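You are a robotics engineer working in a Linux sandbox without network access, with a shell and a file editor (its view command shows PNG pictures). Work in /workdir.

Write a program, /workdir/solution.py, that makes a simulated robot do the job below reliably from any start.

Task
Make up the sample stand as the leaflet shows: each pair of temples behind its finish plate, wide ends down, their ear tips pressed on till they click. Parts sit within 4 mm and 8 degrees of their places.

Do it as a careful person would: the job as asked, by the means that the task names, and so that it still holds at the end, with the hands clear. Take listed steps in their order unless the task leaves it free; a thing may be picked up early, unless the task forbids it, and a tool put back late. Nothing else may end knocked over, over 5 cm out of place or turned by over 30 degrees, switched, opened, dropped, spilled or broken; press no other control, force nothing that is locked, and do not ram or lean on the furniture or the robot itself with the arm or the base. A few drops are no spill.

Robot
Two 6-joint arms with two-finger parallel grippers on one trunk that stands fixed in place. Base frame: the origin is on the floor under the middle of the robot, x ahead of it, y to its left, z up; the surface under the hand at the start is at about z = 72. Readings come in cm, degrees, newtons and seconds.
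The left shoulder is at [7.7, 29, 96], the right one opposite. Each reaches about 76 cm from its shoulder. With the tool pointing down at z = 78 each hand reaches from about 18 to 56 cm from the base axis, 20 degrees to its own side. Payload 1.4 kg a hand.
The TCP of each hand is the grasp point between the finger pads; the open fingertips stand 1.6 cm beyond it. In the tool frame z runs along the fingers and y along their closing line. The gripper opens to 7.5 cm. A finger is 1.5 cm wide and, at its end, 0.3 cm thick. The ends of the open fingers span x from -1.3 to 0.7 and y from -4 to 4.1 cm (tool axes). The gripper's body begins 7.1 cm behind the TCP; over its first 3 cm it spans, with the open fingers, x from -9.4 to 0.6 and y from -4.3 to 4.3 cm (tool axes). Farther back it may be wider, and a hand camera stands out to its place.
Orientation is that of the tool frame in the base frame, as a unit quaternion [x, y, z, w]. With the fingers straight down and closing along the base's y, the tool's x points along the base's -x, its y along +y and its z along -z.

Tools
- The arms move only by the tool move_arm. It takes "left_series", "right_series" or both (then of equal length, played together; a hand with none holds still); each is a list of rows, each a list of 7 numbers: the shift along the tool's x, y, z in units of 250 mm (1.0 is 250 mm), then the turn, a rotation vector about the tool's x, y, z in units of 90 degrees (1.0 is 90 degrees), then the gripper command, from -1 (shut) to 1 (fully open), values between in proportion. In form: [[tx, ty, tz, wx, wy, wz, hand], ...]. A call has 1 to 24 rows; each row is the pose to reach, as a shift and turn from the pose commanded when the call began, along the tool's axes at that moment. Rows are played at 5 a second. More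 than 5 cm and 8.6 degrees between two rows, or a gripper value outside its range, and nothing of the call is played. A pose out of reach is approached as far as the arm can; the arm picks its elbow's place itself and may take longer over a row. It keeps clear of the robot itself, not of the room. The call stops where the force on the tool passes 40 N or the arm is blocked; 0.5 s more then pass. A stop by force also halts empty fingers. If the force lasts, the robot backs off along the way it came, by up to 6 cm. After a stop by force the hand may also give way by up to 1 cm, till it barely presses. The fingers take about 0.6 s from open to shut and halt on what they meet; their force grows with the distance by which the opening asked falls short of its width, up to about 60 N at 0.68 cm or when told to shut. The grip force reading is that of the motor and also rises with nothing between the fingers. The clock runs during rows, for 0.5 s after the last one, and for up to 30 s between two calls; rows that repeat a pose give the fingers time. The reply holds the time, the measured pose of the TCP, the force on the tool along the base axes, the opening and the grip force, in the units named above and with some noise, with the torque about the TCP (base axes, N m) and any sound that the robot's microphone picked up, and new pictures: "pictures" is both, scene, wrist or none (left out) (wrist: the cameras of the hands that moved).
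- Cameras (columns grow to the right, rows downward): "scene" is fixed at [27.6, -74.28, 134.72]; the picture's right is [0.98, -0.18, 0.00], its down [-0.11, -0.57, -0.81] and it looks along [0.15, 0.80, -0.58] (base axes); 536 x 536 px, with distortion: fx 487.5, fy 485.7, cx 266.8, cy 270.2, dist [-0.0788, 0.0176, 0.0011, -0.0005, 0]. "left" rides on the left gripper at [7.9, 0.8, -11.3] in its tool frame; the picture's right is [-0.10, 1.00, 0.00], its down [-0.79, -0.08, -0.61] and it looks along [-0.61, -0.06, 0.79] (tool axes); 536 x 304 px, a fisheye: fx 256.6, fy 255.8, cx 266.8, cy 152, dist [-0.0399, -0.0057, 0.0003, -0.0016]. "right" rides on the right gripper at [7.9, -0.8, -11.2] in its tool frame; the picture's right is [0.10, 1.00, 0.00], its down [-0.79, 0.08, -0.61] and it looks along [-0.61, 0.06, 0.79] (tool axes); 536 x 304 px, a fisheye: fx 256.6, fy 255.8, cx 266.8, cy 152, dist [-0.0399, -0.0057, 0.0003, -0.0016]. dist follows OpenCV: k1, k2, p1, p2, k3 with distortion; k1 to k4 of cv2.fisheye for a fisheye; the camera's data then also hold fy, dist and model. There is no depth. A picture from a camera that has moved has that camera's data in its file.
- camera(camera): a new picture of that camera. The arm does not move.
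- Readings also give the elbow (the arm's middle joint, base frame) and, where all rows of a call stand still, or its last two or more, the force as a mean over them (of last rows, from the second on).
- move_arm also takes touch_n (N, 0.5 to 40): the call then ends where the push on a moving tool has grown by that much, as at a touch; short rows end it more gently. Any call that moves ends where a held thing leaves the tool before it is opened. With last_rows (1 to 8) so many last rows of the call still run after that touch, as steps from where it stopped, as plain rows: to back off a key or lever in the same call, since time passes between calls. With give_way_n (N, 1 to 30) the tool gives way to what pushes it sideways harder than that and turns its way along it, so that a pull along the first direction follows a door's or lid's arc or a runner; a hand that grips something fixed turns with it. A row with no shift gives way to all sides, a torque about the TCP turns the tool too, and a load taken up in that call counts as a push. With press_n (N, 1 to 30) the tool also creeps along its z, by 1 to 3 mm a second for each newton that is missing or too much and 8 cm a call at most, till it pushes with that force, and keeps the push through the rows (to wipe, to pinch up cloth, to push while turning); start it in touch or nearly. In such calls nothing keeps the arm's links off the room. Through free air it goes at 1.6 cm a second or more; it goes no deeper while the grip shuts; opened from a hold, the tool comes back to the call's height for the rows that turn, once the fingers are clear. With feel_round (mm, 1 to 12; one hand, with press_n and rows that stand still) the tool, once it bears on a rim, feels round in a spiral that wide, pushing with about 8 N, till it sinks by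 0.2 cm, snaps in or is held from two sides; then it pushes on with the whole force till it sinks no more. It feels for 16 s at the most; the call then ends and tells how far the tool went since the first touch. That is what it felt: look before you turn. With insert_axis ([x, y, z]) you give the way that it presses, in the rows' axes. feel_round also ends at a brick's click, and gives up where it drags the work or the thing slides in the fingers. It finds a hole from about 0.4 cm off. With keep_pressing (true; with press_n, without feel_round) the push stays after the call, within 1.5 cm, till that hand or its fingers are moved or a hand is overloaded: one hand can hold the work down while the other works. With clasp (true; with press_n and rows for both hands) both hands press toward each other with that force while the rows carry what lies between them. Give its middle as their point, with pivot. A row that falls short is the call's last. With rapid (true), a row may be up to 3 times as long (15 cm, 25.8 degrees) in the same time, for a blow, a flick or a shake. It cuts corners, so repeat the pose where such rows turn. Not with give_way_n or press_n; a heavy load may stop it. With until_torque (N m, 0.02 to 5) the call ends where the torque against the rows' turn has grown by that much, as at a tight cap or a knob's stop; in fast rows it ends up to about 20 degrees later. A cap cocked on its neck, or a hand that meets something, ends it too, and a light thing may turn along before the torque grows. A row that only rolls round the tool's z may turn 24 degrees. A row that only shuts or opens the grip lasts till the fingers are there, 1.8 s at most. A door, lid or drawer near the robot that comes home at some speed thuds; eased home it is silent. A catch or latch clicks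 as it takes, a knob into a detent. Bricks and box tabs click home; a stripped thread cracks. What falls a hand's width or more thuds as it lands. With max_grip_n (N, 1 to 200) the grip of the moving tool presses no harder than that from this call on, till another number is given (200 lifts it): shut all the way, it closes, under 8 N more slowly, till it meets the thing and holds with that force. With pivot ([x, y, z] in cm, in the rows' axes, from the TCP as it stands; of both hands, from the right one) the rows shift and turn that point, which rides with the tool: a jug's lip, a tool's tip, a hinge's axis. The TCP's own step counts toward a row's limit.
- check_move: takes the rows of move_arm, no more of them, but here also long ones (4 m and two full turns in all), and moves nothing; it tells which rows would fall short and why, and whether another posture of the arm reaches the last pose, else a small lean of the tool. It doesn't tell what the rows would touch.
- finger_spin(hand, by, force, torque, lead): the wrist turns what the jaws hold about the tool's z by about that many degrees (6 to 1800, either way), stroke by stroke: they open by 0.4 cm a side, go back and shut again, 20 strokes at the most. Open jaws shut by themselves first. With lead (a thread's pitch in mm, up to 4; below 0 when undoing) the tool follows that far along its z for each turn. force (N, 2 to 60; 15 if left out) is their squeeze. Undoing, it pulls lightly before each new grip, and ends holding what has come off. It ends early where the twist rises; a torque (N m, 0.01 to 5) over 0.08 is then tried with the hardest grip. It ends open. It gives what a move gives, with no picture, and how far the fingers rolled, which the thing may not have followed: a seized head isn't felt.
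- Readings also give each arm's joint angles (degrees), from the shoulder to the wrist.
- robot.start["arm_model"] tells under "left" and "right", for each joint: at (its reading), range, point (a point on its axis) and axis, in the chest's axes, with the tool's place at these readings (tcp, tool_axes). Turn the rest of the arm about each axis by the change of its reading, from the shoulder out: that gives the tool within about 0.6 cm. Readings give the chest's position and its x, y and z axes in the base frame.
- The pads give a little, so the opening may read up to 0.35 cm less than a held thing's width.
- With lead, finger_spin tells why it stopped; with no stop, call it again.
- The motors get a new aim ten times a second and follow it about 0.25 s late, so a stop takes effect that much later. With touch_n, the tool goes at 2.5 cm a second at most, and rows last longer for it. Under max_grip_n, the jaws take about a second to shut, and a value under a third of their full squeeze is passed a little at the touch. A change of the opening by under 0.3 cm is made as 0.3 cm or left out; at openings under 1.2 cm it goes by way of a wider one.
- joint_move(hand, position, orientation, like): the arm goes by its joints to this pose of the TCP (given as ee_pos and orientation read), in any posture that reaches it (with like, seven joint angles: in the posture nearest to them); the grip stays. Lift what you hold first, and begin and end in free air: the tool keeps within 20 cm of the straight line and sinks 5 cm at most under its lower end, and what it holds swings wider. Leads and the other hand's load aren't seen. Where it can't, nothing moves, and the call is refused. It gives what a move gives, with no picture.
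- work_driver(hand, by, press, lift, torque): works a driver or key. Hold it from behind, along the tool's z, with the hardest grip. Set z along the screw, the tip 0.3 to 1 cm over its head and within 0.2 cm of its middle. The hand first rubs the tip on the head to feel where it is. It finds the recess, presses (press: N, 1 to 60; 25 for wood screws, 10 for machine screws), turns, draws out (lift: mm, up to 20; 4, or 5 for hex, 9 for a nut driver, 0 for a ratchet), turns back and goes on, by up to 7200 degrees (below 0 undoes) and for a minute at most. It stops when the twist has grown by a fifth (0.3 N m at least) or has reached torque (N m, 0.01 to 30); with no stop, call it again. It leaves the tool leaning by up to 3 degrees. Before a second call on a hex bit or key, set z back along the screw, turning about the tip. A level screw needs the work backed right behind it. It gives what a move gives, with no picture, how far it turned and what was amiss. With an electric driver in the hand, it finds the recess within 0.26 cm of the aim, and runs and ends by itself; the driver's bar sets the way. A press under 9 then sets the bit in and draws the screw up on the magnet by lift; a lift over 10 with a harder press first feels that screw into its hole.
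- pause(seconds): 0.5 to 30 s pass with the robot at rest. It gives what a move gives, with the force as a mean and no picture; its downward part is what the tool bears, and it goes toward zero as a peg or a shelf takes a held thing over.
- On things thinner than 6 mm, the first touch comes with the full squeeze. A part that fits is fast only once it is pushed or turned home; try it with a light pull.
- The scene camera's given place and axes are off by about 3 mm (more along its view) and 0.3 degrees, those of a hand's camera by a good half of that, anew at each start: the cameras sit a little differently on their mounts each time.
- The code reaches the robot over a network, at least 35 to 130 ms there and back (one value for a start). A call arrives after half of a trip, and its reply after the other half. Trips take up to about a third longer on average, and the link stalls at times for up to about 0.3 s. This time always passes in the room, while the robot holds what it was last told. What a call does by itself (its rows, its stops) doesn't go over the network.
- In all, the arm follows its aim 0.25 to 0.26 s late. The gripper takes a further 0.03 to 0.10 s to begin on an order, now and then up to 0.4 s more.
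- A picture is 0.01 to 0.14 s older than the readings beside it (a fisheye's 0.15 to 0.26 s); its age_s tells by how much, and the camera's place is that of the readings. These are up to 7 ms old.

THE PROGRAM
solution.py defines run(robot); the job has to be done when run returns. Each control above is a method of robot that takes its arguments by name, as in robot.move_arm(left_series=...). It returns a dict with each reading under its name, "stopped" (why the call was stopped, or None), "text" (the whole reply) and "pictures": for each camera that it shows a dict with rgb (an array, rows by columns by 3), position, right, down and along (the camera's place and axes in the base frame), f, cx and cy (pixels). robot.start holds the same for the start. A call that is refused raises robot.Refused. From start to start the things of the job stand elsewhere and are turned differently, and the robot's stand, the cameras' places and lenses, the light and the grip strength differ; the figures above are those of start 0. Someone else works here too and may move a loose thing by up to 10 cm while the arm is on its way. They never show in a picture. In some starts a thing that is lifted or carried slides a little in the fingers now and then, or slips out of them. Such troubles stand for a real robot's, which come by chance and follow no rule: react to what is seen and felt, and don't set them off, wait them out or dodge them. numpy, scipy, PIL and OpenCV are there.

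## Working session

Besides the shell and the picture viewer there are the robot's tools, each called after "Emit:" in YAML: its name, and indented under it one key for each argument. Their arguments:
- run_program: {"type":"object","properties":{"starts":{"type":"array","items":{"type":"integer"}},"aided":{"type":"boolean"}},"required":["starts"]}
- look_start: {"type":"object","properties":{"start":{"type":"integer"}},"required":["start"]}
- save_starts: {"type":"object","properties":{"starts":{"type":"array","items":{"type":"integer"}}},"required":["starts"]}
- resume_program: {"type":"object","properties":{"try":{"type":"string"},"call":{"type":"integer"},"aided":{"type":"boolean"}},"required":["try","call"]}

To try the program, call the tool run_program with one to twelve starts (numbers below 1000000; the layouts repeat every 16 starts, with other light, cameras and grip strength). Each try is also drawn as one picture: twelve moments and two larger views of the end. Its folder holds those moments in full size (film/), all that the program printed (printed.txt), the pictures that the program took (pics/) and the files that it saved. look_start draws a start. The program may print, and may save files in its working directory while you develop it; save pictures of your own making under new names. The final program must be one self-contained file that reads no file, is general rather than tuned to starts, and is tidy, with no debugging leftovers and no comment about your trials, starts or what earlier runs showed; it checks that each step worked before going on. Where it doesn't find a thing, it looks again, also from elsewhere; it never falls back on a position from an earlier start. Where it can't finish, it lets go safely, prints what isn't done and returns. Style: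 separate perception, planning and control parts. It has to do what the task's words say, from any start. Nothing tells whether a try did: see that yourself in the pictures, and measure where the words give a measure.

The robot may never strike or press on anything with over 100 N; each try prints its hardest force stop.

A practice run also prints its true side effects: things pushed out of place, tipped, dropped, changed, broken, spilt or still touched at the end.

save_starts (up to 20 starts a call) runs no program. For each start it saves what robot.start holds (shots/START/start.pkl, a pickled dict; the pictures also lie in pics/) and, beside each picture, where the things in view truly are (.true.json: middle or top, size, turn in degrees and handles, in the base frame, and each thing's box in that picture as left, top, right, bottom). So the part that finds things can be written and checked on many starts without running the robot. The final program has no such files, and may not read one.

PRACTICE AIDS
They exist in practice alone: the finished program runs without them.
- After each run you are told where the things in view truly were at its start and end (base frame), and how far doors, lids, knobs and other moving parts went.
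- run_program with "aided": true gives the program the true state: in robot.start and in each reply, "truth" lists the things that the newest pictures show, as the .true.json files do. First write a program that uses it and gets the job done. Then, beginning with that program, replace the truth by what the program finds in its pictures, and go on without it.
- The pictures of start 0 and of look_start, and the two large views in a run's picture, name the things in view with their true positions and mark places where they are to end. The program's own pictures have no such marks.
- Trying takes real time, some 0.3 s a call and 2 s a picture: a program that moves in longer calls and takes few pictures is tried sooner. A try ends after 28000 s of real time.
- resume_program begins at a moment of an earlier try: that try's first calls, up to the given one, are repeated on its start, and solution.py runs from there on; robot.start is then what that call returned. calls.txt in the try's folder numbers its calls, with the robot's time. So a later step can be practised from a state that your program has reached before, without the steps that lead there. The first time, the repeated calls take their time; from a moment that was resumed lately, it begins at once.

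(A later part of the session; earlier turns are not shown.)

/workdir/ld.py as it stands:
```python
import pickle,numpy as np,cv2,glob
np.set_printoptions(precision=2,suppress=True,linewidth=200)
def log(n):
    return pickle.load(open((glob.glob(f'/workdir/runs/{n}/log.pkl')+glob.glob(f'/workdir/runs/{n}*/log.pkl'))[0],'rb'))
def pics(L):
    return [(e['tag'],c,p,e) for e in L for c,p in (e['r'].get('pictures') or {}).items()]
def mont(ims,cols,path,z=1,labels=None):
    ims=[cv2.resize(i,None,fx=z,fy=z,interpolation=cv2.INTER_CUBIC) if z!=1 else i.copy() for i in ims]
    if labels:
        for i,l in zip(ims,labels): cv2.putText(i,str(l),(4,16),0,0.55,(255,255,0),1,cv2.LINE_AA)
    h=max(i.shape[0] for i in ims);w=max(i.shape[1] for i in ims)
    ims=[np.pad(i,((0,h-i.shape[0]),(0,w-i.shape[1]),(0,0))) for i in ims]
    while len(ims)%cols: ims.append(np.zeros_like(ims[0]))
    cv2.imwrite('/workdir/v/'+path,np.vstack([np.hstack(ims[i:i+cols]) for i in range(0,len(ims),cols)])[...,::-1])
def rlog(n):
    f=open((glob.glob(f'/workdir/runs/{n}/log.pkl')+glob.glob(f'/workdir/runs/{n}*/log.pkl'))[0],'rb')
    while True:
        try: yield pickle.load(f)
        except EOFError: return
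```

```bash
cd /workdir; cat src/60_job.py dev/dbg.py dev/mode.py dev/layouts.py
```

```text
# ======================================================================================
# The job
# ======================================================================================

STEPS = [(TEMPLE, FINISHES[:2]), (TEMPLE, FINISHES[2:]), (TIP, FINISHES[:2]), (TIP, FINISHES[2:]), (PLATE, FINISHES)]
# Where to look over the table from: the hand, the TCP's position and the tool's pitch.
OVERVIEWS = [("left", (38, 14, 102), 8), ("right", (38, -14, 102), 8), ("right", (50, -20, 103), 20),
             ("left", (27, 22, 99), 0), ("right", (27, -22, 99), 0), ("left", (50, 20, 103), 20),
             ("left", (30, 4, 101), 0), ("right", (46, -8, 102), 14)]
ATTEMPTS = 8


class Job:
    def __init__(self, robot):
        self.robot, self.world = robot, World()
        self.hands = {side: Hand(robot, self.world, side) for side in SIDES}
        for side, hand in self.hands.items():
            hand.other = self.hands[OTHER[side]]
        self.calibrated, self.oriented = set(), set()
        self.random = np.random.default_rng(0)

    def overview(self, side, position, pitch):
        """Looks over the table from one place for all that is missing."""
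        world, hand = self.world, self.hands[side]
        if not hand.load and hand.arm.opening < 7.5:
            hand.arm.set_opening(7.5)
        hand.travel(joints_for(side, pose(position, about(1, -pitch) @ POINTING_DOWN)))
        picture = hand.picture()
        if side not in self.calibrated:
            world.calibrate_mount(picture)
            self.calibrated.add(side)
        found = [fixture for fixture in world.fixtures if fixture.found]
        if found and side not in self.oriented and not any(locate(world, picture, fixture) for fixture in found):
            return
        if found:
            world.track(picture, widths=(22, 8, 3))
        for fixture in world.fixtures:
            if not fixture.found:
                locate(world, picture, fixture)
        if any(fixture.found for fixture in world.fixtures):
            self.oriented.add(side)

    def survey(self):
        """Finds the stand, the racks and the leaflet, from ever other places."""
        world = self.world
        for count, (side, position, pitch) in enumerate(3 * OVERVIEWS):
            wanted = world.fixtures if count < len(OVERVIEWS) else world.fixtures[:-1]
            if len(self.oriented) == 2 and all(fixture.found for fixture in wanted):
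                return
            self.overview(side, position + self.random.uniform(-1, 1, 3) * (3, 4, 0) * (count >= len(OVERVIEWS)), pitch)
        raise Trouble("not found: " + ", ".join(str(fixture) for fixture in world.fixtures if not fixture.found))

    def inspect(self, fixture, side):
        """Looks at a fixture from close by; of a rack, tells the parts' colours."""
        world, hand = self.world, self.hands[side]
        if hand.load:
            return
        for swing in (0, 20, -20):
            joints = viewpoint(Room(world, side, alone=True), fixture.world[:3, 3] + 3 * Z, 23, swing)
            if joints is None:
                continue
            hand.travel(joints)
            picture = hand.picture()
            world.track(picture, widths=(22, 8, 3))
            if fixture is world.stand:
                return
            name_colours(world, picture, fixture)
            fits = colour_agreement(world, picture, fixture)
            if len(fits) >= len(world.contents(fixture)) - 1 and min(fits, default=1) > 0.3:
                return
        if fixture is not world.stand:
            fixture.found = False
            raise Trouble(f"the parts in the {fixture} can't be made out")

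    def get_bearings(self):
        world = self.world
        self.survey()
        for rack in world.racks.values():
            if not rack.known:
                self.inspect(rack, min(SIDES, key=lambda side: np.linalg.norm(shoulder(side) - rack.world[:3, 3])))
                rack.known = True
        if not world.stand.known:
            for side in SIDES:
                self.inspect(world.stand, side)
            world.stand.known = True

    def recover(self):
        """Gets both hands clear after a step that failed."""
        lost = not all(fixture.found for fixture in self.world.fixtures[:-1])
        for hand in self.hands.values():
            hand.back_off(12 if lost else 4)
            hand.arm.anchor()
            self.world.belief.doubt(hand.tool, [0.4] * 6)

    def persist(self, action):
        """Does something, and tries again from clear of the work where it fails."""
        for attempt in range(ATTEMPTS):
            try:
                if attempt:
                    self.recover()
                self.get_bearings()
                return action(attempt)
            except (Trouble, self.robot.Refused) as trouble:
                print("Trying again:", trouble)
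                for fixture in getattr(trouble, "fixtures", ()):
                    fixture.found = False
        raise Trouble("too many attempts failed")

    def fill(self, seat, attempt):
        """Brings the right part into a seat."""
        world = self.world
        for _ in range(4):
            hand = next((hand for hand in self.hands.values() if hand.load), None)
            if not hand and world.part_in(seat):
                return
            if not hand:
                picks = picks_for(world, seat)
                if not picks:
                    raise Trouble(f"no {seat.colour} {seat.kind.name} can be brought to its place")
                _, part, grasp = min(picks, key=lambda pick: pick[0] + 0.5 * attempt * self.random.random())
                hand = self.hands[grasp.side]
                hand.pick(part, grasp)
            way = destination(world, hand.load, hand.grasp, seat)
            if not way:
                raise Trouble(f"the {hand.load} can't be put down as it is held")
            Fitting(hand, *way).run()
        raise Trouble(f"the {seat.colour} {seat.kind.name} does not get to its place")

    def seats_for(self, kind, finishes):
        """The seats of one step, those farthest from the rack first."""
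        world = self.world
        if kind is TIP:
            seats = [Seat(TIP, world.part_in(seat), (0, 0, TEMPLE.length - TIP_DEPTH), TIP_DEPTH, TIP_FOR[seat.colour])
                     for seat in self.seats_for(TEMPLE, finishes)]
        else:
            seats = [seat for seat in world.seats if seat.kind is kind and seat.colour in finishes]
        return sorted(seats, key=lambda seat: -np.linalg.norm((seat.world - world.racks[kind].world)[:2, 3]))

    def make_up(self):
        for hand in self.hands.values():
            hand.arm.anchor()
        self.persist(lambda attempt: None)
        for kind, finishes in STEPS:
            for seat in self.seats_for(kind, finishes):
                self.persist(functools.partial(self.fill, seat))

    def withdraw(self):
        for hand in self.hands.values():
            hand.back_off(4)
            hand.travel(PARK[hand.side])


def run(robot):
    job = Job(robot)
    try:
        job.make_up()
    except Trouble as trouble:
        print("Giving up:", trouble)
    job.withdraw()
import pickle,time,os,traceback
np.set_printoptions(precision=2,suppress=True,linewidth=200)
REPLAY=globals().get('REPLAY')
import builtins
DEV=None
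def print(*a,**k):
    if a and str(a[0]).startswith(('Giving','Not done')): builtins.print(*a)
    builtins.print(*a,file=DEV,flush=True)
def read_log(path):
    out=[]
    with open(path,'rb') as f:
        while True:
            try: out.append(pickle.load(f))
            except EOFError: return out
class Rec:
    def __init__(s,robot):
        s.f=open(REPLAY[0],'rb') if REPLAY else None;s.out=open('log.pkl','wb')
        s._r=robot;s.start=pickle.load(s.f)['r'] if s.f else robot.start;s.Refused=robot.Refused;s.n=0;s.last=s.start;s.clock=0
        pickle.dump(dict(r=s.start,call='start',kw={}),s.out)
    def __getattr__(s,name):
        def f(**kw):
            s.n+=1
            if s.f and s.n<=REPLAY[1]:
                e=pickle.load(s.f)
                while e['call']=='event': e=pickle.load(s.f)
                assert e['call']==name,(s.n,name,e['call']);r=e['r']
                if name=='move_arm':
                    k=list(kw)[0]
                    if k not in e['kw'] or np.shape(kw[k])!=np.shape(e['kw'][k]) or np.abs(np.array(kw[k])-e['kw'][k]).max()>.02: print('REPLAY DIFFERS',s.n)
                if s.n==REPLAY[1]: print('LIVE')
            else: r=getattr(s._r,name)(**kw)
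            pickle.dump(dict(call=name,kw=kw,r=r),s.out);s.out.flush();s.last=r;s.clock=r.get('clock',s.clock)
            if r.get('heard'): print('   heard',r['heard'],'call',s.n)
            return r
        return f
def overlay(W,pic,frames,z=2):
    im=cv2.resize(pic.rgb,None,fx=z,fy=z,interpolation=cv2.INTER_CUBIC);cam=W.cameras[pic.name];scr=W.screens(pic.name)
    for f in frames:
        v=W.belief.visible_edges(pic,cam,f,scr)
        if not len(v['kind']): continue
        sh,w=edge_candidates(pic,v['pixels'],v['normals'],v['half'],v['kind'],f.colour,np.full(len(v['kind']),2.5));s=(w*np.exp(-.5*(sh/.8)**2)).max(1)
        for p,w,k in zip(v['pixels'],s,v['kind']): cv2.circle(im,tuple(((p+.5)*z*16-8).astype(int)),26 if k==END else 11,(0,255,0) if w>.2 else (255,0,255),-1,cv2.LINE_AA,4)
    return im[::-1,::-1] if pic.fisheye else im
def true_of(r,part,W):
    c=apply(part.world,[0,0,part.kind.length/2]);T=[t for t in r.get('truth',[]) if part.colour in t['name'] and part.kind.name in t['name']]
    if not T: return ''
    S=[t for t in r['truth'] if t['name']=='sample stand']
    if S: c=c+np.array(S[0]['centre'])-W.stand.world[:3,3]-1.9*Z
    t=min(T,key=lambda t:np.linalg.norm(c-t['centre']))
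    return 'T-e %s tilt %s(%.0f) z %s'%((10*(np.array(t['centre'])-c)@W.stand.world[:3,:3]).round(1),t['tilt'],np.degrees(np.arccos(min(1,part.world[2,2]))),t['foot_top_z'][0])
REC=None
def wrap(cls,name,before=None,after=None):
    old=getattr(cls,name) if cls else globals()[name]
    def new(*a,**k):
        if before: before(*a,**k)
        r=old(*a,**k)
        if after: after(r,*a,**k)
        return r
    setattr(cls,name,new) if cls else globals().__setitem__(name,new)
def say(*a): print('[%d %.0fs]'%(REC.n,REC.clock),*a)
_track=World.track;_fit=World.fit
def fit(W,pic,frames,*a,**k):
    W.last=(list(frames),_fit(W,pic,frames,*a,**k));return W.last[1]
def track(W,pic,subjects=(),widths=(22,5)):
    T0=W.tools[pic.name].world
    try: return _track(W,pic,subjects,widths)
    finally:
        fr,sup=W.last;s=subjects[0] if subjects else None
        print('  %d %s'%(REC.n,pic.name[0]),' '.join('%s %d,%d/%d'%(f.name[:3],100*sup[f].mean,100*sup[f].weakest,sup[f].count) for f in W.fixtures if f in sup),'| mv',(10*(W.tools[pic.name].world-T0)[:3,3]).round(1),
              ' '.join('%d/%d'%(100*sup[f].mean,sup[f].count) if f in sup else '-' for f in subjects[:3]),true_of(REC.last,s,W) if s else '')
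        cv2.imwrite('o%04d.jpg'%REC.n,overlay(W,pic,fr)[...,::-1],[cv2.IMWRITE_JPEG_QUALITY,88])
World.fit=fit;World.track=track
wrap(None,'locate',after=lambda r,W,pic,f:say('locate',pic.name,f,r,np.r_[f.world[:2,3],heading(f.world)] if r else ''))
wrap(None,'colour_agreement',after=lambda r,W,pic,f:None)
wrap(Job,'inspect',after=lambda r,J,f,side:say('inspected',f,np.r_[f.world[:2,3],heading(f.world)],' '.join(p.colour for p in J.world.contents(f))))
wrap(Hand,'pick',lambda h,p,g:say('PICK',p,g),lambda r,h,p,g:say('picked w %.2f'%h.tool.opening,'off',p.local[:3,3]-inverse(g.tool)[:3,3],turn_of(p.local@g.tool)))
wrap(Fitting,'run',lambda f:say('PLACE',f.part,f.seat.fixture,f.seat.local[:3,3],f.seat.colour),lambda r,f:say('placed',turn_of((f.seat.frame if f.onto_temple else f.part).local),'cpu %.0f'%time.process_time()))
wrap(Fitting,'hover',after=lambda r,f,o:print('   hover',o,'gap',f.gap,'foot',f.foot))
wrap(Fitting,'dip',after=lambda r,f:print('   dip',r,'foot',f.foot))
wrap(Fitting,'push_home',after=lambda r,f:print('   home foot',f.foot))
wrap(Hand,'watch_from',after=lambda r,h,s:r or say('NO VANTAGE'))
wrap(Arm,'press',lambda a,p,F:say('press',F))
DEPTH=[0]
def event(cls,name):
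    old=getattr(cls,name) if cls else globals()[name]
    def enc(x):
        if isinstance(x,Frame): return ('F',x.index.start//6)
        if isinstance(x,Seat): return ('S',x.kind.name,x.frame.index.start//6,x.local[:3,3],x.depth,x.colour)
        if isinstance(x,(Picture,dict)): return ('P',)
        if isinstance(x,World): return ('W',)
        if isinstance(x,Belief): return ('B',)
        if isinstance(x,(tuple,list)): return ('L',[enc(y) for y in x])
        return ('V',x)
    def new(*a,**k):
        if not DEPTH[0] and WORLD:
            W=WORLD[0];pickle.dump(dict(call='event',cls=cls and cls.__name__,name=name,a=[enc(x) for x in a],k=k,n=REC.n,known=[f.known for f in W.fixtures],
                arms={h:(t.joints,t.opening) for h,t in W.tools.items()}),REC.out)
        DEPTH[0]+=1
        try: return old(*a,**k)
        finally: DEPTH[0]-=1
    setattr(cls,name,new) if cls else globals().__setitem__(name,new)
WORLD=[]
wrap(Job,'__init__',after=lambda r,J,robot:WORLD.append(J.world))
for n in ('receive','track','calibrate_mount','loosen','take_into','settle_into','rest_on'): event(World,n)
for n in ('doubt','doubt_about','reparent','forget'): event(Belief,n)
for n in ('locate','name_colours'): event(None,n)
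#MODE
_run=run
def run(robot):
    global REC,DEV
    DEV=open('dev.txt','w');REC=Rec(robot)
    try: _run(REC)
    except Exception: traceback.print_exc(file=__import__('sys').stdout);raise
    finally: say('END cpu %.0f'%time.process_time())
ATTEMPTS=4
def make_up(self):
    for hand in self.hands.values(): hand.arm.anchor()
    self.persist(lambda attempt: None);fails=0
    for kind, finishes in STEPS:
        for seat in self.seats_for(kind, finishes):
            try: self.persist(functools.partial(self.fill, seat))
            except Trouble as t:
                print('Not done:',seat.colour,seat.kind.name,t);fails+=1
                if fails>1 or kind is TEMPLE or any(h.load for h in self.hands.values()): raise
Job.make_up=make_up
wrap(Hand,'check_grip',lambda h:h.grips(h.grasp) or say('DROP',h.load,h.tool.opening,[t for t in REC.last.get('truth',[]) if t['tilt']>10]))
wrap(Fitting,'hover',after=lambda r,f,o:print('   q',f.arm.joints.round()))
LAYOUTS=[{'stand': (53.5, 2.6, -85.0), 'temple': (44.19, 27.78, -67.0), 'tip': (37.94, -23.8, -56.0), 'plate': (59.17, -24.4, -84.0)}, {'stand': (48.6, 8.2, -96.0), 'temple': (45.18, 32.15, -77.0), 'tip': (34.58, -14.51, -97.0), 'plate': (53.85, -16.47, -56.0)}, {'stand': (47.5, 1.9, -78.0), 'temple': (49.31, 26.84, -85.0), 'tip': (45.3, -22.41, -82.0), 'plate': (58.6, -23.4, -109.0)}, {'stand': (52.1, 5.8, -90.0), 'temple': (49.48, 31.65, -85.0), 'tip': (40.75, -19.09, -98.0), 'plate': (53.83, -18.8, -114.0)}, {'stand': (52.0, -3.5, -103.0), 'temple': (47.23, 21.5, -121.0), 'tip': (43.49, -29.15, -113.0), 'plate': (62.2, -28.32, -84.0)}, {'stand': (64.0, 3.4, -85.0), 'temple': (48.96, 20.24, -75.0), 'tip': (44.35, -18.66, -98.0), 'plate': (66.25, -22.05, -115.0)}, {'stand': (41.4, 1.5, 163.0), 'temple': (49.1, 24.3, -94.0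), 'tip': (37.58, -17.27, -78.0), 'plate': (51.1, -18.5, -90.0)}, {'stand': (61.1, 1.8, -89.0), 'temple': (41.81, 26.77, -93.0), 'tip': (49.46, -12.74, -95.0), 'plate': (62.15, -23.4, -73.0)}, {'stand': (63.2, -2.8, -85.0), 'temple': (49.7, 21.1, -86.0), 'tip': (47.91, -17.8, -67.0), 'plate': (65.85, -29.55, -71.0)}, {'stand': (51.6, 12.2, 52.0), 'temple': (57.53, 36.65, -104.0), 'tip': (46.49, -12.51, -103.0), 'plate': (63.15, -12.7, -77.0)}, {'stand': (48.1, 7.1, -47.0), 'temple': (49.14, 33.1, -106.0), 'tip': (40.16, -17.87, -118.0), 'plate': (56.15, -16.5, -88.0)}, {'stand': (43.9, -3.6, -83.0), 'temple': (38.25, 23.06, -101.0), 'tip': (28.29, -18.79, -61.0), 'plate': (46.0, -29.25, -92.0)}, {'stand': (53.0, 3.5, -85.0), 'temple': (39.84, 25.32, -96.0), 'tip': (46.18, -23.38, -86.0), 'plate': (59.3, -23.4, -90.0)}, {'stand': (54.7, 11.6, -107.0), 'temple': (54.0, 35.45, -91.0), 'tip': (49.31, -14.97, -97.0), 'plate': (61.55, -12.43, -98.0)}, {'stand': (50.3, 2.8, -82.0), 'temple': (56.48, 27.4, -116.0), 'tip': (45.12, -24.12, -99.0), 'plate': (56.2, -25.4, -90.0)}, {'stand': (63.7, 2.1, -93.0), 'temple': (53.44, 27.34, -83.0), 'tip': (44.16, -20.6, -95.0), 'plate': (60.2, -22.28, -102.0)}]
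```

```bash
cd /workdir; cat ov.py; for s in 50 53; do echo == $s; grep -v '^  [0-9]' runs/026_start$s/dev.txt | cut -c1-170 | grep -v '^   q\|^   hover' | tail -75; done
```

```text
import sys,glob,cv2,numpy as np
from ld import mont
# ov.py run:n,n run:n ... -> v/a.png (central crops)
ims=[];lab=[];full='-f' in sys.argv
for a in sys.argv[1:]:
    if a[0]=='-': continue
    r,ns=a.split(':');d=(glob.glob('/workdir/runs/'+r)+glob.glob('/workdir/runs/'+r+'*'))[0]
    for n in ns.split(','):
        im=cv2.imread(d+'/o%04d.jpg'%int(n))[...,::-1]
        ims.append(np.ascontiguousarray(im if full else im[60:,290:790]));lab.append(r[-7:]+':'+n)
mont(ims,2 if full else 3 if len(ims)!=4 else 4,'a.png',.75 if full else 1,lab)
== 50
   dip True foot [ 0.06 -0.02 -0.74]
[430 625s] press 14
   heard snap call 431
[435 632s] placed [0.01 0.07 0.02] cpu 73
[435 632s] PICK blue ear tip left hand, yaw 0, pitch 48, depth 2.2
[448 658s] picked w 0.63 off [ 0.07  0.12 -0.04] [-0.94  0.28  1.75]
[448 658s] PLACE blue ear tip stand [0.   0.   7.95] blue
   dip True foot [-0.08  0.05 -0.96]
[471 691s] press 14
   heard snap call 472
[476 698s] placed [-0.01 -0.04 -0.  ] cpu 78
[476 698s] PICK blue ear tip right hand, yaw 90, pitch 32, depth 2.2
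[488 714s] picked w 0.87 off [0.14 0.06 0.08] [-0.36  0.67 -0.02]
[488 714s] PLACE blue ear tip stand [0.   0.   7.95] blue
   dip True foot [ 0.03 -0.09 -1.19]
[518 762s] press 14
   heard snap call 519
[523 768s] placed [-0.12  0.07  0.  ] cpu 82
[523 768s] PICK green ear tip right hand, yaw 90, pitch 32, depth 2.2
[535 787s] picked w 0.87 off [-0.04 -0.05  0.06] [ 0.86 -1.24 -0.48]
[535 787s] PLACE green ear tip stand [0.   0.   7.95] green
   dip True foot [ 0.07 -0.02 -0.89]
[563 820s] press 14
   heard snap call 564
[570 828s] placed [-0.38  0.02 -0.01] cpu 88
[570 828s] PICK green ear tip right hand, yaw 90, pitch 28, depth 2.2
[581 846s] picked w 0.87 off [-0.08 -0.12  0.02] [ 1.65 -1.25 -0.74]
[581 846s] PLACE green ear tip stand [0.   0.   7.95] green
   dip True foot [ 0.02 -0.01 -0.66]
[608 883s] press 14
   heard snap call 609
[613 890s] placed [-0.02 -0.16 -0.07] cpu 93
[613 890s] PICK red ear tip right hand, yaw 90, pitch 28, depth 2.2
[623 908s] picked w 0.87 off [-0.03 -0.   -0.06] [ 0.25 -0.7  -0.3 ]
[623 908s] PLACE red ear tip stand [0.   0.   7.95] red
   dip True foot [ 0.05 -0.11 -0.86]
[654 945s] press 14
   heard snap call 655
[659 952s] placed [-0.57 -0.02  0.  ] cpu 98
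[659 952s] PICK red ear tip right hand, yaw 90, pitch 20, depth 2.2
[670 968s] picked w 0.87 off [-0.08 -0.08  0.2 ] [ 1.15 -2.58 -0.55]
[670 968s] PLACE red ear tip stand [0.   0.   7.95] red
   dip True foot [ 0.04 -0.03 -0.78]
[699 1004s] press 14
   heard snap call 700
[704 1010s] placed [-0.69 -0.07 -0.06] cpu 103
[704 1010s] PICK gold plate right hand, yaw 90, pitch 40, depth 1.15
[720 1032s] picked w 3.90 off [ 0.12  0.02 -0.12] [-0.69  2.37  0.15]
[720 1032s] PLACE gold plate stand [-10.8  -2.6   2. ] gold
   dip False foot [-0.06  0.07  0.15]
   dip False foot [-0.07  0.17  0.12]
   dip False foot [-0.18  0.5   0.13]
   dip False foot [ 0.05 -0.21  0.09]
Trying again: the gold plate did not go in
[847 1180s] PLACE gold plate stand [-10.8  -2.6   2. ] gold
   dip False foot [-0.04  0.13  0.09]
   dip False foot [-0.08  0.06  0.07]
   dip False foot [-0.15  0.54  0.06]
   dip False foot [-0.14 -0.11  0.04]
Trying again: the gold plate did not go in
[946 1288s] PLACE gold plate stand [-10.8  -2.6   2. ] gold
   dip False foot [ 0.07 -0.07 -0.01]
   dip False foot [-0.06  0.12  0.08]
   dip False foot [-0.06  0.59  0.05]
   dip False foot [ 0.14 -0.24 -0.11]
Trying again: the gold plate did not go in
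[1015 1368s] PLACE gold plate stand [-10.8  -2.6   2. ] gold
   dip False foot [-0.01  0.11  0.06]
   dip False foot [0.06 0.08 0.06]
   dip False foot [-0.12  0.47  0.05]
   dip False foot [-0.19  0.29  0.05]
Trying again: the gold plate did not go in
Not done: gold plate too many attempts failed
Giving up: too many attempts failed
[1100 1473s] END cpu 127
== 53
[584 800s] press 14
   heard snap call 585
[589 808s] placed [0.28 0.06 0.07] cpu 71
[589 808s] PICK blue ear tip left hand, yaw 90, pitch 64, depth 2.2
[610 845s] picked w 0.88 off [-0.16 -0.1  -0.03] [ 0.73  0.8  -0.98]
[610 845s] PLACE blue ear tip stand [0.   0.   7.95] blue
   dip True foot [-0.09 -0.03 -1.11]
[630 874s] press 14
[632 878s] press 18
   heard snap call 633
[637 886s] placed [-0.04  0.06  0.06] cpu 77
[637 886s] PICK green ear tip right hand, yaw 90, pitch 56, depth 2.2
[654 911s] picked w 0.88 off [ 0.19 -0.02 -0.09] [ 0.85  0.87 -0.02]
[654 911s] PLACE green ear tip stand [0.   0.   7.95] green
   dip True foot [ 0.04 -0.13 -1.25]
[686 958s] press 14
   heard snap call 687
[691 965s] placed [0.01 0.03 0.04] cpu 82
[691 965s] PICK green ear tip right hand, yaw 90, pitch 52, depth 2.2
[701 982s] picked w 0.88 off [-0.03  0.09 -0.1 ] [-0.55  0.53  0.76]
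[701 982s] PLACE green ear tip stand [0.   0.   7.95] green
   dip True foot [ 0.05 -0.14 -0.98]
[726 1014s] press 14
   heard snap call 727
[733 1023s] placed [ 0.14 -0.03 -0.04] cpu 86
[733 1023s] PICK red ear tip right hand, yaw 90, pitch 56, depth 2.2
[745 1043s] picked w 0.88 off [ 0.17 -0.01 -0.07] [0.47 0.95 0.08]
[745 1043s] PLACE red ear tip stand [0.   0.   7.95] red
   dip True foot [ 0.04 -0.12 -1.22]
[767 1070s] press 14
   heard snap call 768
[772 1077s] placed [ 0.01 -0.02 -0.02] cpu 90
[772 1077s] PICK red ear tip right hand, yaw 90, pitch 52, depth 2.2
[788 1099s] picked w 0.88 off [ 0.17  0.08 -0.1 ] [-0.35  1.33  0.64]
[788 1099s] PLACE red ear tip stand [0.   0.   7.95] red
   dip True foot [ 0.04 -0.11 -1.06]
[811 1125s] press 14
[813 1129s] press 18
   heard snap call 814
[818 1137s] placed [ 0.06 -0.05 -0.04] cpu 94
[818 1137s] PICK gold plate right hand, yaw 90, pitch 56, depth 1.15
[833 1158s] picked w 3.88 off [ 0.12 -0.04 -0.33] [-0.21  1.26 -0.39]
[833 1158s] PLACE gold plate stand [-3.6 -2.6  2. ] nickel
   dip True foot [ 0.16  0.08 -0.7 ]
   home foot [ 0.15  0.12 -0.76]
[861 1198s] placed [ 0.55 -0.19 -0.2 ] cpu 98
[861 1198s] PICK gold plate left hand, yaw 90, pitch 48, depth 1.15
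[884 1234s] picked w 3.88 off [-0.12  0.01 -0.04] [ 0.53 -0.45  0.02]
[884 1234s] PLACE gold plate stand [-10.8  -2.6   2. ] gold
   dip False foot [0.05 0.51 0.12]
   dip False foot [0.09 0.64 0.14]
   dip False foot [0.14 0.79 0.14]
   dip False foot [0.09 0.51 0.15]
Trying again: the gold plate did not go in
[955 1316s] PLACE gold plate stand [-10.8  -2.6   2. ] gold
   dip False foot [0.18 0.68 0.13]
   dip False foot [0.1  0.6  0.14]
   dip False foot [0.05 0.63 0.14]
   dip False foot [0.09 0.4  0.15]
Trying again: the gold plate did not go in
[1036 1400s] PLACE gold plate stand [-10.8  -2.6   2. ] gold
   dip False foot [0.32 0.69 0.14]
   dip False foot [0.07 0.69 0.15]
   dip False foot [0.08 0.87 0.14]
   dip False foot [0.06 0.48 0.15]
Trying again: the gold plate did not go in
[1135 1512s] PLACE gold plate stand [-10.8  -2.6   2. ] gold
   dip False foot [0.11 0.53 0.14]
   dip False foot [0.14 0.6  0.14]
   dip False foot [0.04 0.74 0.13]
   dip False foot [0.15 0.42 0.17]
Trying again: the gold plate did not go in
Not done: gold plate too many attempts failed
Giving up: too many attempts failed
[1200 1597s] END cpu 117
```

```bash
cd /workdir; grep -A48 '^\[704 1010s\] PICK' runs/026_start50/dev.txt | cut -c1-200; echo; grep -A42 '^\[861 1198s\] PICK' runs/026_start53/dev.txt | cut -c1-200
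```

```text
[704 1010s] PICK gold plate right hand, yaw 90, pitch 40, depth 1.15
  707 r sta 71,71/16 pla 68,45/66 | mv [1.2 3.9 0.3] 72/48 65/54 55/61 T-e [ 1.  -2.   0.6] tilt 0(1) z 73.2
  710 r sta 68,68/12 pla 74,83/52 | mv [ 0.2  0.2 -0.2] 74/48 66/54 56/61 T-e [ 1.  -1.9  0.6] tilt 0(1) z 73.2
  712 r sta 64,64/24 ear 95,95/9 pla 61,55/113 | mv [0.3 0.9 0.1] 69/42 T-e [ 1.1 -2.5  0.6] tilt 0(1) z 73.2
  717 r sta 65,65/19 pla 56,42/88 | mv [0.  0.2 0.1] 69/42 T-e [ 1.1 -2.4  0.7] tilt 0(1) z 73.2
  720 r sta 69,69/10 pla 84,76/57 | mv [-0.3  0.1 -0.2] 75/66 T-e [ 0.3 -2.9  0. ] tilt 0(1) z 75.8
[720 1032s] picked w 3.90 off [ 0.12  0.02 -0.12] [-0.69  2.37  0.15]
[720 1032s] PLACE gold plate stand [-10.8  -2.6   2. ] gold
  728 r sta 57,57/379 tem 52,33/201 pla 39,49/35 | mv [-7.6 -5.8  1. ] 71/66 T-e [-2.8  3.7 -2.5] tilt 1(1) z 76.2
  729 l sta 47,41/319 tem 75,74/139 ear 54,46/74 pla 21,21/20 | mv [5.2 2.6 2.7] 5/39 T-e [-2.9  4.2 -2.7] tilt 1(1) z 76.2
  731 r sta 59,56/361 tem 52,35/188 pla 43,43/19 | mv [ 0.1 -0.5  0.1] 72/66 T-e [-2.7  4.5 -2.9] tilt 0(2) z 75.0
  732 l sta 55,44/238 tem 76,75/139 ear 53,42/70 pla 21,21/18 | mv [ 0.1 -0.1 -0.3] 23/38 T-e [-2.7  3.9 -3. ] tilt 0(2) z 75.0
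  739 r sta 57,57/363 tem 51,34/194 pla 51,51/14 | mv [-0.6  0.5 -0.6] 71/66 T-e [-2.   4.  -2.4] tilt 1(3) z 74.9
  742 l sta 56,45/224 tem 76,76/138 ear 53,45/69 pla 21,21/19 | mv [ 0.  0. -0.] 10/38 T-e [-2.   4.1 -2.3] tilt 1(3) z 74.9
  746 r sta 58,57/360 tem 52,36/192 pla 57,57/12 | mv [-0.1  0.1  0.1] 73/66 T-e [-2.2  4.6 -2.8] tilt 1(2) z 74.9
  747 l sta 57,45/224 tem 76,76/137 ear 49,45/71 pla 16,16/19 | mv [ 0.  -0.1  0. ] 21/38 T-e [-2.2  4.1 -2.7] tilt 1(3) z 74.9
  751 r sta 58,57/358 tem 52,36/188 pla 52,52/12 | mv [-0.6  0.3 -0.2] 73/66 T-e [-2.3  3.7 -2.8] tilt 1(3) z 74.9
  752 l sta 58,46/225 tem 76,76/137 ear 50,43/69 pla 17,17/19 | mv [ 0. -0.  0.] 16/38 T-e [-2.2  3.4 -2.8] tilt 1(3) z 74.9
  759 r sta 57,56/363 tem 53,37/197 pla 53,53/13 | mv [-0.2  0.3  0.1] 72/66 T-e [-2.1  3.7 -2.7] tilt 1(2) z 75.0
  760 l sta 59,47/230 tem 76,75/137 ear 53,48/72 pla 18,18/19 | mv [-0.  -0.1 -0.2] 24/38 T-e [-2.1  3.5 -2.8] tilt 1(2) z 75.0
  767 r sta 57,57/361 tem 53,36/196 pla 49,49/13 | mv [-0.3  0.2 -0.1] 72/66 T-e [-2.   3.7 -1.8] tilt 1(2) z 75.0
  768 l sta 59,46/228 tem 75,75/137 ear 55,51/71 pla 23,23/18 | mv [ 0.1 -0.1 -0.1] 18/38 T-e [-2.   3.5 -1.8] tilt 1(2) z 75.0
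  775 r sta 58,58/361 tem 52,35/194 pla 55,55/12 | mv [-0.3  0.1  0.1] 72/68 T-e [-2.2  4.2 -2.5] tilt 1(2) z 75.0
  776 l sta 60,48/227 tem 76,75/136 ear 57,55/71 pla 27,27/15 | mv [-0.  -0.1 -0. ] 23/38 T-e [-2.2  4.  -2.6] tilt 1(2) z 75.0
   hover (0, 0) gap [-0.66  1.47 -0.16  0.66 -1.63  0.16] foot [-0.09  0.09  0.46]
   q [ 55.  55.  75.  18. 119.  36.]
  780 r sta 58,58/362 tem 52,37/193 pla 51,51/13 | mv [-0.4  0.3  0.5] 73/68 T-e [-2.3  4.4 -2.3] tilt 1(3) z 74.8
  781 l sta 60,47/219 tem 75,75/135 ear 56,54/66 pla 22,22/16 | mv [ 0.  -0.   0.2] 19/38 T-e [-2.3  4.1 -2.3] tilt 1(3) z 74.8
   dip False foot [-0.06  0.07  0.15]
  784 r sta 58,56/367 tem 50,35/196 pla 45,45/16 | mv [ 0.1 -1.3 -0.2] 67/68 T-e [-2.6  4.2 -1.9] tilt 3(1) z 74.8
  785 l sta 55,47/237 tem 75,75/135 ear 59,51/34 pla 23,23/17 | mv [-0.1  0.1  0. ] 25/37 T-e [-2.5  3.7 -2. ] tilt 3(1) z 74.8
  789 r sta 58,58/361 tem 50,33/197 pla 54,54/12 | mv [-0.6  0.2  0.1] 68/69 T-e [-2.5  3.6 -1.9] tilt 4(1) z 75.0
  790 l sta 58,45/225 tem 74,73/134 ear 53,52/52 pla 21,21/16 | mv [ 0.1 -0.1  0. ] 21/38 T-e [-2.5  3.5 -1.9] tilt 4(1) z 75.0
   hover (0, 0) gap [-0.18  0.48  0.03 -0.06  0.33 -0.05] foot [-0.09  0.13  0.39]
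   q [ 55.  53.  79.  13. 120.  35.]
  794 r sta 58,57/361 tem 50,34/196 pla 57,57/12 | mv [-0.5  0.6  0.7] 69/69 T-e [-2.3  4.5 -1.8] tilt 4(1) z 74.8
  795 l sta 58,45/220 tem 75,74/134 ear 57,52/41 pla 24,24/16 | mv [-0. -0. -0.] 19/38 T-e [-2.3  4.3 -1.8] tilt 4(1) z 74.8
   dip False foot [-0.07  0.17  0.12]
  798 r sta 59,57/364 tem 51,34/196 pla 45,45/15 | mv [-0.7  0.8 -0.3] 72/69 T-e [-1.9  4.3 -2.4] tilt 2(1) z 75.1
  799 l sta 56,46/238 tem 75,73/134 ear 54,52/53 pla 22,22/17 | mv [ 0. -0. -0.] 23/38 T-e [-1.9  4.4 -2.5] tilt 2(1) z 75.1
  804 r sta 58,57/363 tem 51,34/200 pla 59,59/12 | mv [-0.1  0.   0.3] 69/69 T-e [-2.4  4.1 -1.6] tilt 4(1) z 75.0
  805 l sta 60,47/221 tem 75,74/134 ear 54,54/62 pla 19,19/19 | mv [ 0.  -0.1  0. ] 19/38 T-e [-2.4  3.8 -1.6] tilt 4(2) z 75.0
  808 r sta 58,58/362 tem 50,33/199 pla 55,55/12 | mv [-0.2 -0.1 -0.2] 68/69 T-e [-2.7  4.1 -1.7] tilt 3(1) z 74.9
  809 l sta 59,45/222 tem 75,74/134 ear 53,50/55 pla 20,20/19 | mv [ 0. -0.  0.] 15/38 T-e [-2.7  4.2 -1.6] tilt 3(1) z 74.9
  814 r sta 57,57/363 tem 50,32/201 pla 55,55/12 | mv [-0.3  0.1 -0.3] 69/68 T-e [-2.6  4.3 -2.3] tilt 3(1) z 75.0
  815 l sta 60,47/221 tem 75,75/133 ear 54,52/62 pla 20,20/19 | mv [-0.1 -0.1  0. ] 24/38 T-e [-2.6  3.6 -2.3] tilt 3(1) z 75.0
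   hover (0, 0.17) gap [-1.04 -0.12 -0.07  0.21  0.82  0.15] foot [-0.12  0.37  0.43]
   q [ 55.  54.  77.  14. 120.  36.]
  819 r sta 58,58/361 tem 50,33/199 pla 49,49/12 | mv [-0.2  0.5  0.6] 68/68 T-e [-2.6  3.9 -1.9] tilt 4(2) z 74.8

[861 1198s] PICK gold plate left hand, yaw 90, pitch 48, depth 1.15
  867 l sta 46,40/430 tem 73,73/28 pla 41,41/68 | mv [-2.4 -2.5 -3.4] 56/52 49/23 76/7 T-e [-0.1  0.2  0. ] tilt 0(1) z 74.0
  869 l sta 48,42/410 tem 78,78/20 pla 45,44/62 | mv [ 0.1  0.2 -0.1] 57/52 62/24 81/12 T-e [-0.   0.1  0. ] tilt 0(1) z 74.0
  871 l sta 53,49/407 tem 65,52/36 pla 32,29/53 | mv [-1.4 -1.7  0.1] 40/52 T-e [-0.1  0.2 -0. ] tilt 0(1) z 74.0
  876 l sta 50,46/408 tem 68,55/34 pla 35,30/48 | mv [-0.3 -0.6  0.1] 44/52 T-e [-0.2  0.3 -0. ] tilt 0(1) z 74.0
  881 l sta 51,46/409 tem 66,66/31 pla 36,31/52 | mv [-0.1 -0.3  0.2] 44/52 T-e [-0.2  0.4 -0. ] tilt 0(1) z 74.0
  884 l sta 47,40/401 tem 82,82/17 pla 53,52/62 | mv [ 0.1  0.4 -0.2] 57/66 T-e [-0.2 -0.9 -0.5] tilt 0(1) z 76.4
[884 1234s] picked w 3.88 off [-0.12  0.01 -0.04] [ 0.53 -0.45  0.02]
[884 1234s] PLACE gold plate stand [-10.8  -2.6   2. ] gold
  888 l sta 47,43/402 tem 79,79/16 pla 50,50/32 | mv [-2.1  0.5  3. ] 45/66 T-e [-0.7  2.9 -2.6] tilt 2(1) z 76.4
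  889 r sta 55,51/400 tem 58,44/199 | mv [2.3 1.9 2.7] 67/40 T-e [-0.8 -0.5 -2.1] tilt 2(2) z 76.4
  891 l sta 48,47/382 tem 81,87/39 pla 25,25/22 | mv [-2.5  0.4 -0.1] 50/64 T-e [-1.5  2.8 -1.9] tilt 1(2) z 75.0
  892 r sta 55,52/393 tem 61,43/179 | mv [0.1 0.  0.3] 11/39 T-e [-1.5  2.1 -1.9] tilt 1(2) z 75.0
  896 l sta 49,48/380 tem 81,87/35 pla 18,18/18 | mv [-0.7 -0.2 -0. ] 55/64 T-e [-1.5  3.8 -1.9] tilt 1(1) z 75.0
  897 r sta 56,53/384 tem 61,41/161 | mv [ 0. -0.  0.] 17/39 T-e [-1.4  4.  -1.8] tilt 1(1) z 75.0
  901 l sta 49,47/379 tem 81,86/33 pla 20,20/18 | mv [-0.1 -0.2  0.6] 56/64 T-e [-2.   4.2 -2. ] tilt 2(0) z 75.2
  902 r sta 56,53/383 tem 60,42/158 | mv [0.  0.  0.1] 9/39 T-e [-2.   4.2 -2. ] tilt 2(0) z 75.2
   hover (0, 0) gap [ 1.34 -0.56 -0.68 -0.13 -0.08 -0.06] foot [0.07 0.15 0.6 ]
   q [ 21.  50.  91.  -9. 112.  22.]
  906 l sta 48,48/370 tem 79,86/34 pla 22,22/16 | mv [-0.3 -0.3  0.4] 64/64 T-e [-1.5  5.  -1.9] tilt 3(1) z 74.8
  907 r sta 56,54/372 tem 57,40/140 | mv [-0.   0.1  0.1] 27/39 T-e [-1.5  5.  -1.9] tilt 3(1) z 74.8
   dip False foot [0.05 0.51 0.12]
  910 l sta 50,49/380 tem 80,86/38 pla 19,19/20 | mv [-0.1  0.6 -0.2] 56/64 T-e [-1.4  4.9 -2.4] tilt 1(0) z 75.0
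  911 r sta 56,54/382 tem 60,41/166 | mv [-0.1  0.1  0. ] 19/39 T-e [-1.4  4.8 -2.4] tilt 1(0) z 75.0
  917 l sta 49,48/376 tem 81,87/35 pla 20,20/19 | mv [-0.2 -0.5  0.2] 61/64 T-e [-1.9  5.8 -2.6] tilt 2(1) z 75.0
  918 r sta 57,54/378 tem 57,40/152 | mv [-0.  -0.1 -0. ] 15/39 T-e [-1.9  5.7 -2.6] tilt 2(1) z 75.0
  920 l sta 49,48/374 tem 81,87/35 pla 22,22/19 | mv [-0.  -0.4  0.1] 61/64 T-e [-1.8  5.9 -2.6] tilt 3(2) z 75.0
  921 r sta 57,55/378 tem 57,40/152 | mv [-0.  0.  0.] 17/39 T-e [-1.8  6.  -2.7] tilt 3(2) z 75.0
   hover (0, 0) gap [ 0.67 -0.1  -0.2   0.14  0.77 -0.31] foot [0.08 0.13 0.47]
   q [ 21.  50.  92. -10. 112.  22.]
  925 l sta 48,47/366 tem 79,85/35 pla 17,17/14 | mv [-0.2 -1.   0.6] 67/64 T-e [-1.6  6.3 -2.3] tilt 4(3) z 74.8
  926 r sta 56,53/370 tem 54,40/134 | mv [-0.1  0.   0. ] 15/39 T-e [-1.7  6.3 -2.1] tilt 4(3) z 74.8
   dip False foot [0.09 0.64 0.14]
  929 l sta 50,49/381 tem 82,87/36 pla 18,18/23 | mv [ 0.1 -0.9 -0. ] 57/64 T-e [-1.9  6.  -2.3] tilt 1(0) z 75.1
  930 r sta 56,53/381 tem 58,41/166 | mv [ 0.1 -0.1 -0. ] 25/39 T-e [-1.9  6.  -2.2] tilt 1(0) z 75.1
  932 l sta 49,48/375 tem 81,87/34 pla 20,20/19 | mv [-0.3 -0.1  0. ] 62/64 T-e [-1.7  5.8 -1.8] tilt 2(1) z 75.0
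  933 r sta 56,53/373 tem 56,40/150 | mv [0. 0. 0.] 7/39 T-e [-1.7  5.8 -1.9] tilt 2(1) z 75.0
   hover (0, 0.17) gap [ 1.32 -0.23  0.05 -0.24  0.35 -0.02] foot [0.05 0.24 0.39]
   q [ 21.  51.  91.  -9. 112.  22.]
  937 l sta 48,48/369 tem 80,87/33 pla 22,22/14 | mv [ 0.  -0.4  0.6] 68/65 T-e [-2.2  5.6 -2.1] tilt 3(2) z 74.8
  938 r sta 55,53/366 tem 55,40/137 | mv [-0.1  0.   0. ] 7/39 T-e [-2.2  5.6 -2.1] tilt 3(2) z 74.8
   dip False foot [0.14 0.79 0.14]
  941 l sta 49,48/379 tem 81,87/36 pla 19,19/23 | mv [ 0.2 -0.4  0.3] 56/65 T-e [-1.8  5.9 -2.8] tilt 1(0) z 75.1
```

```bash
cd /workdir; python ov.py 026_start50:728,729,776 026_start53:888,889,902
```

```text
(no output)
```

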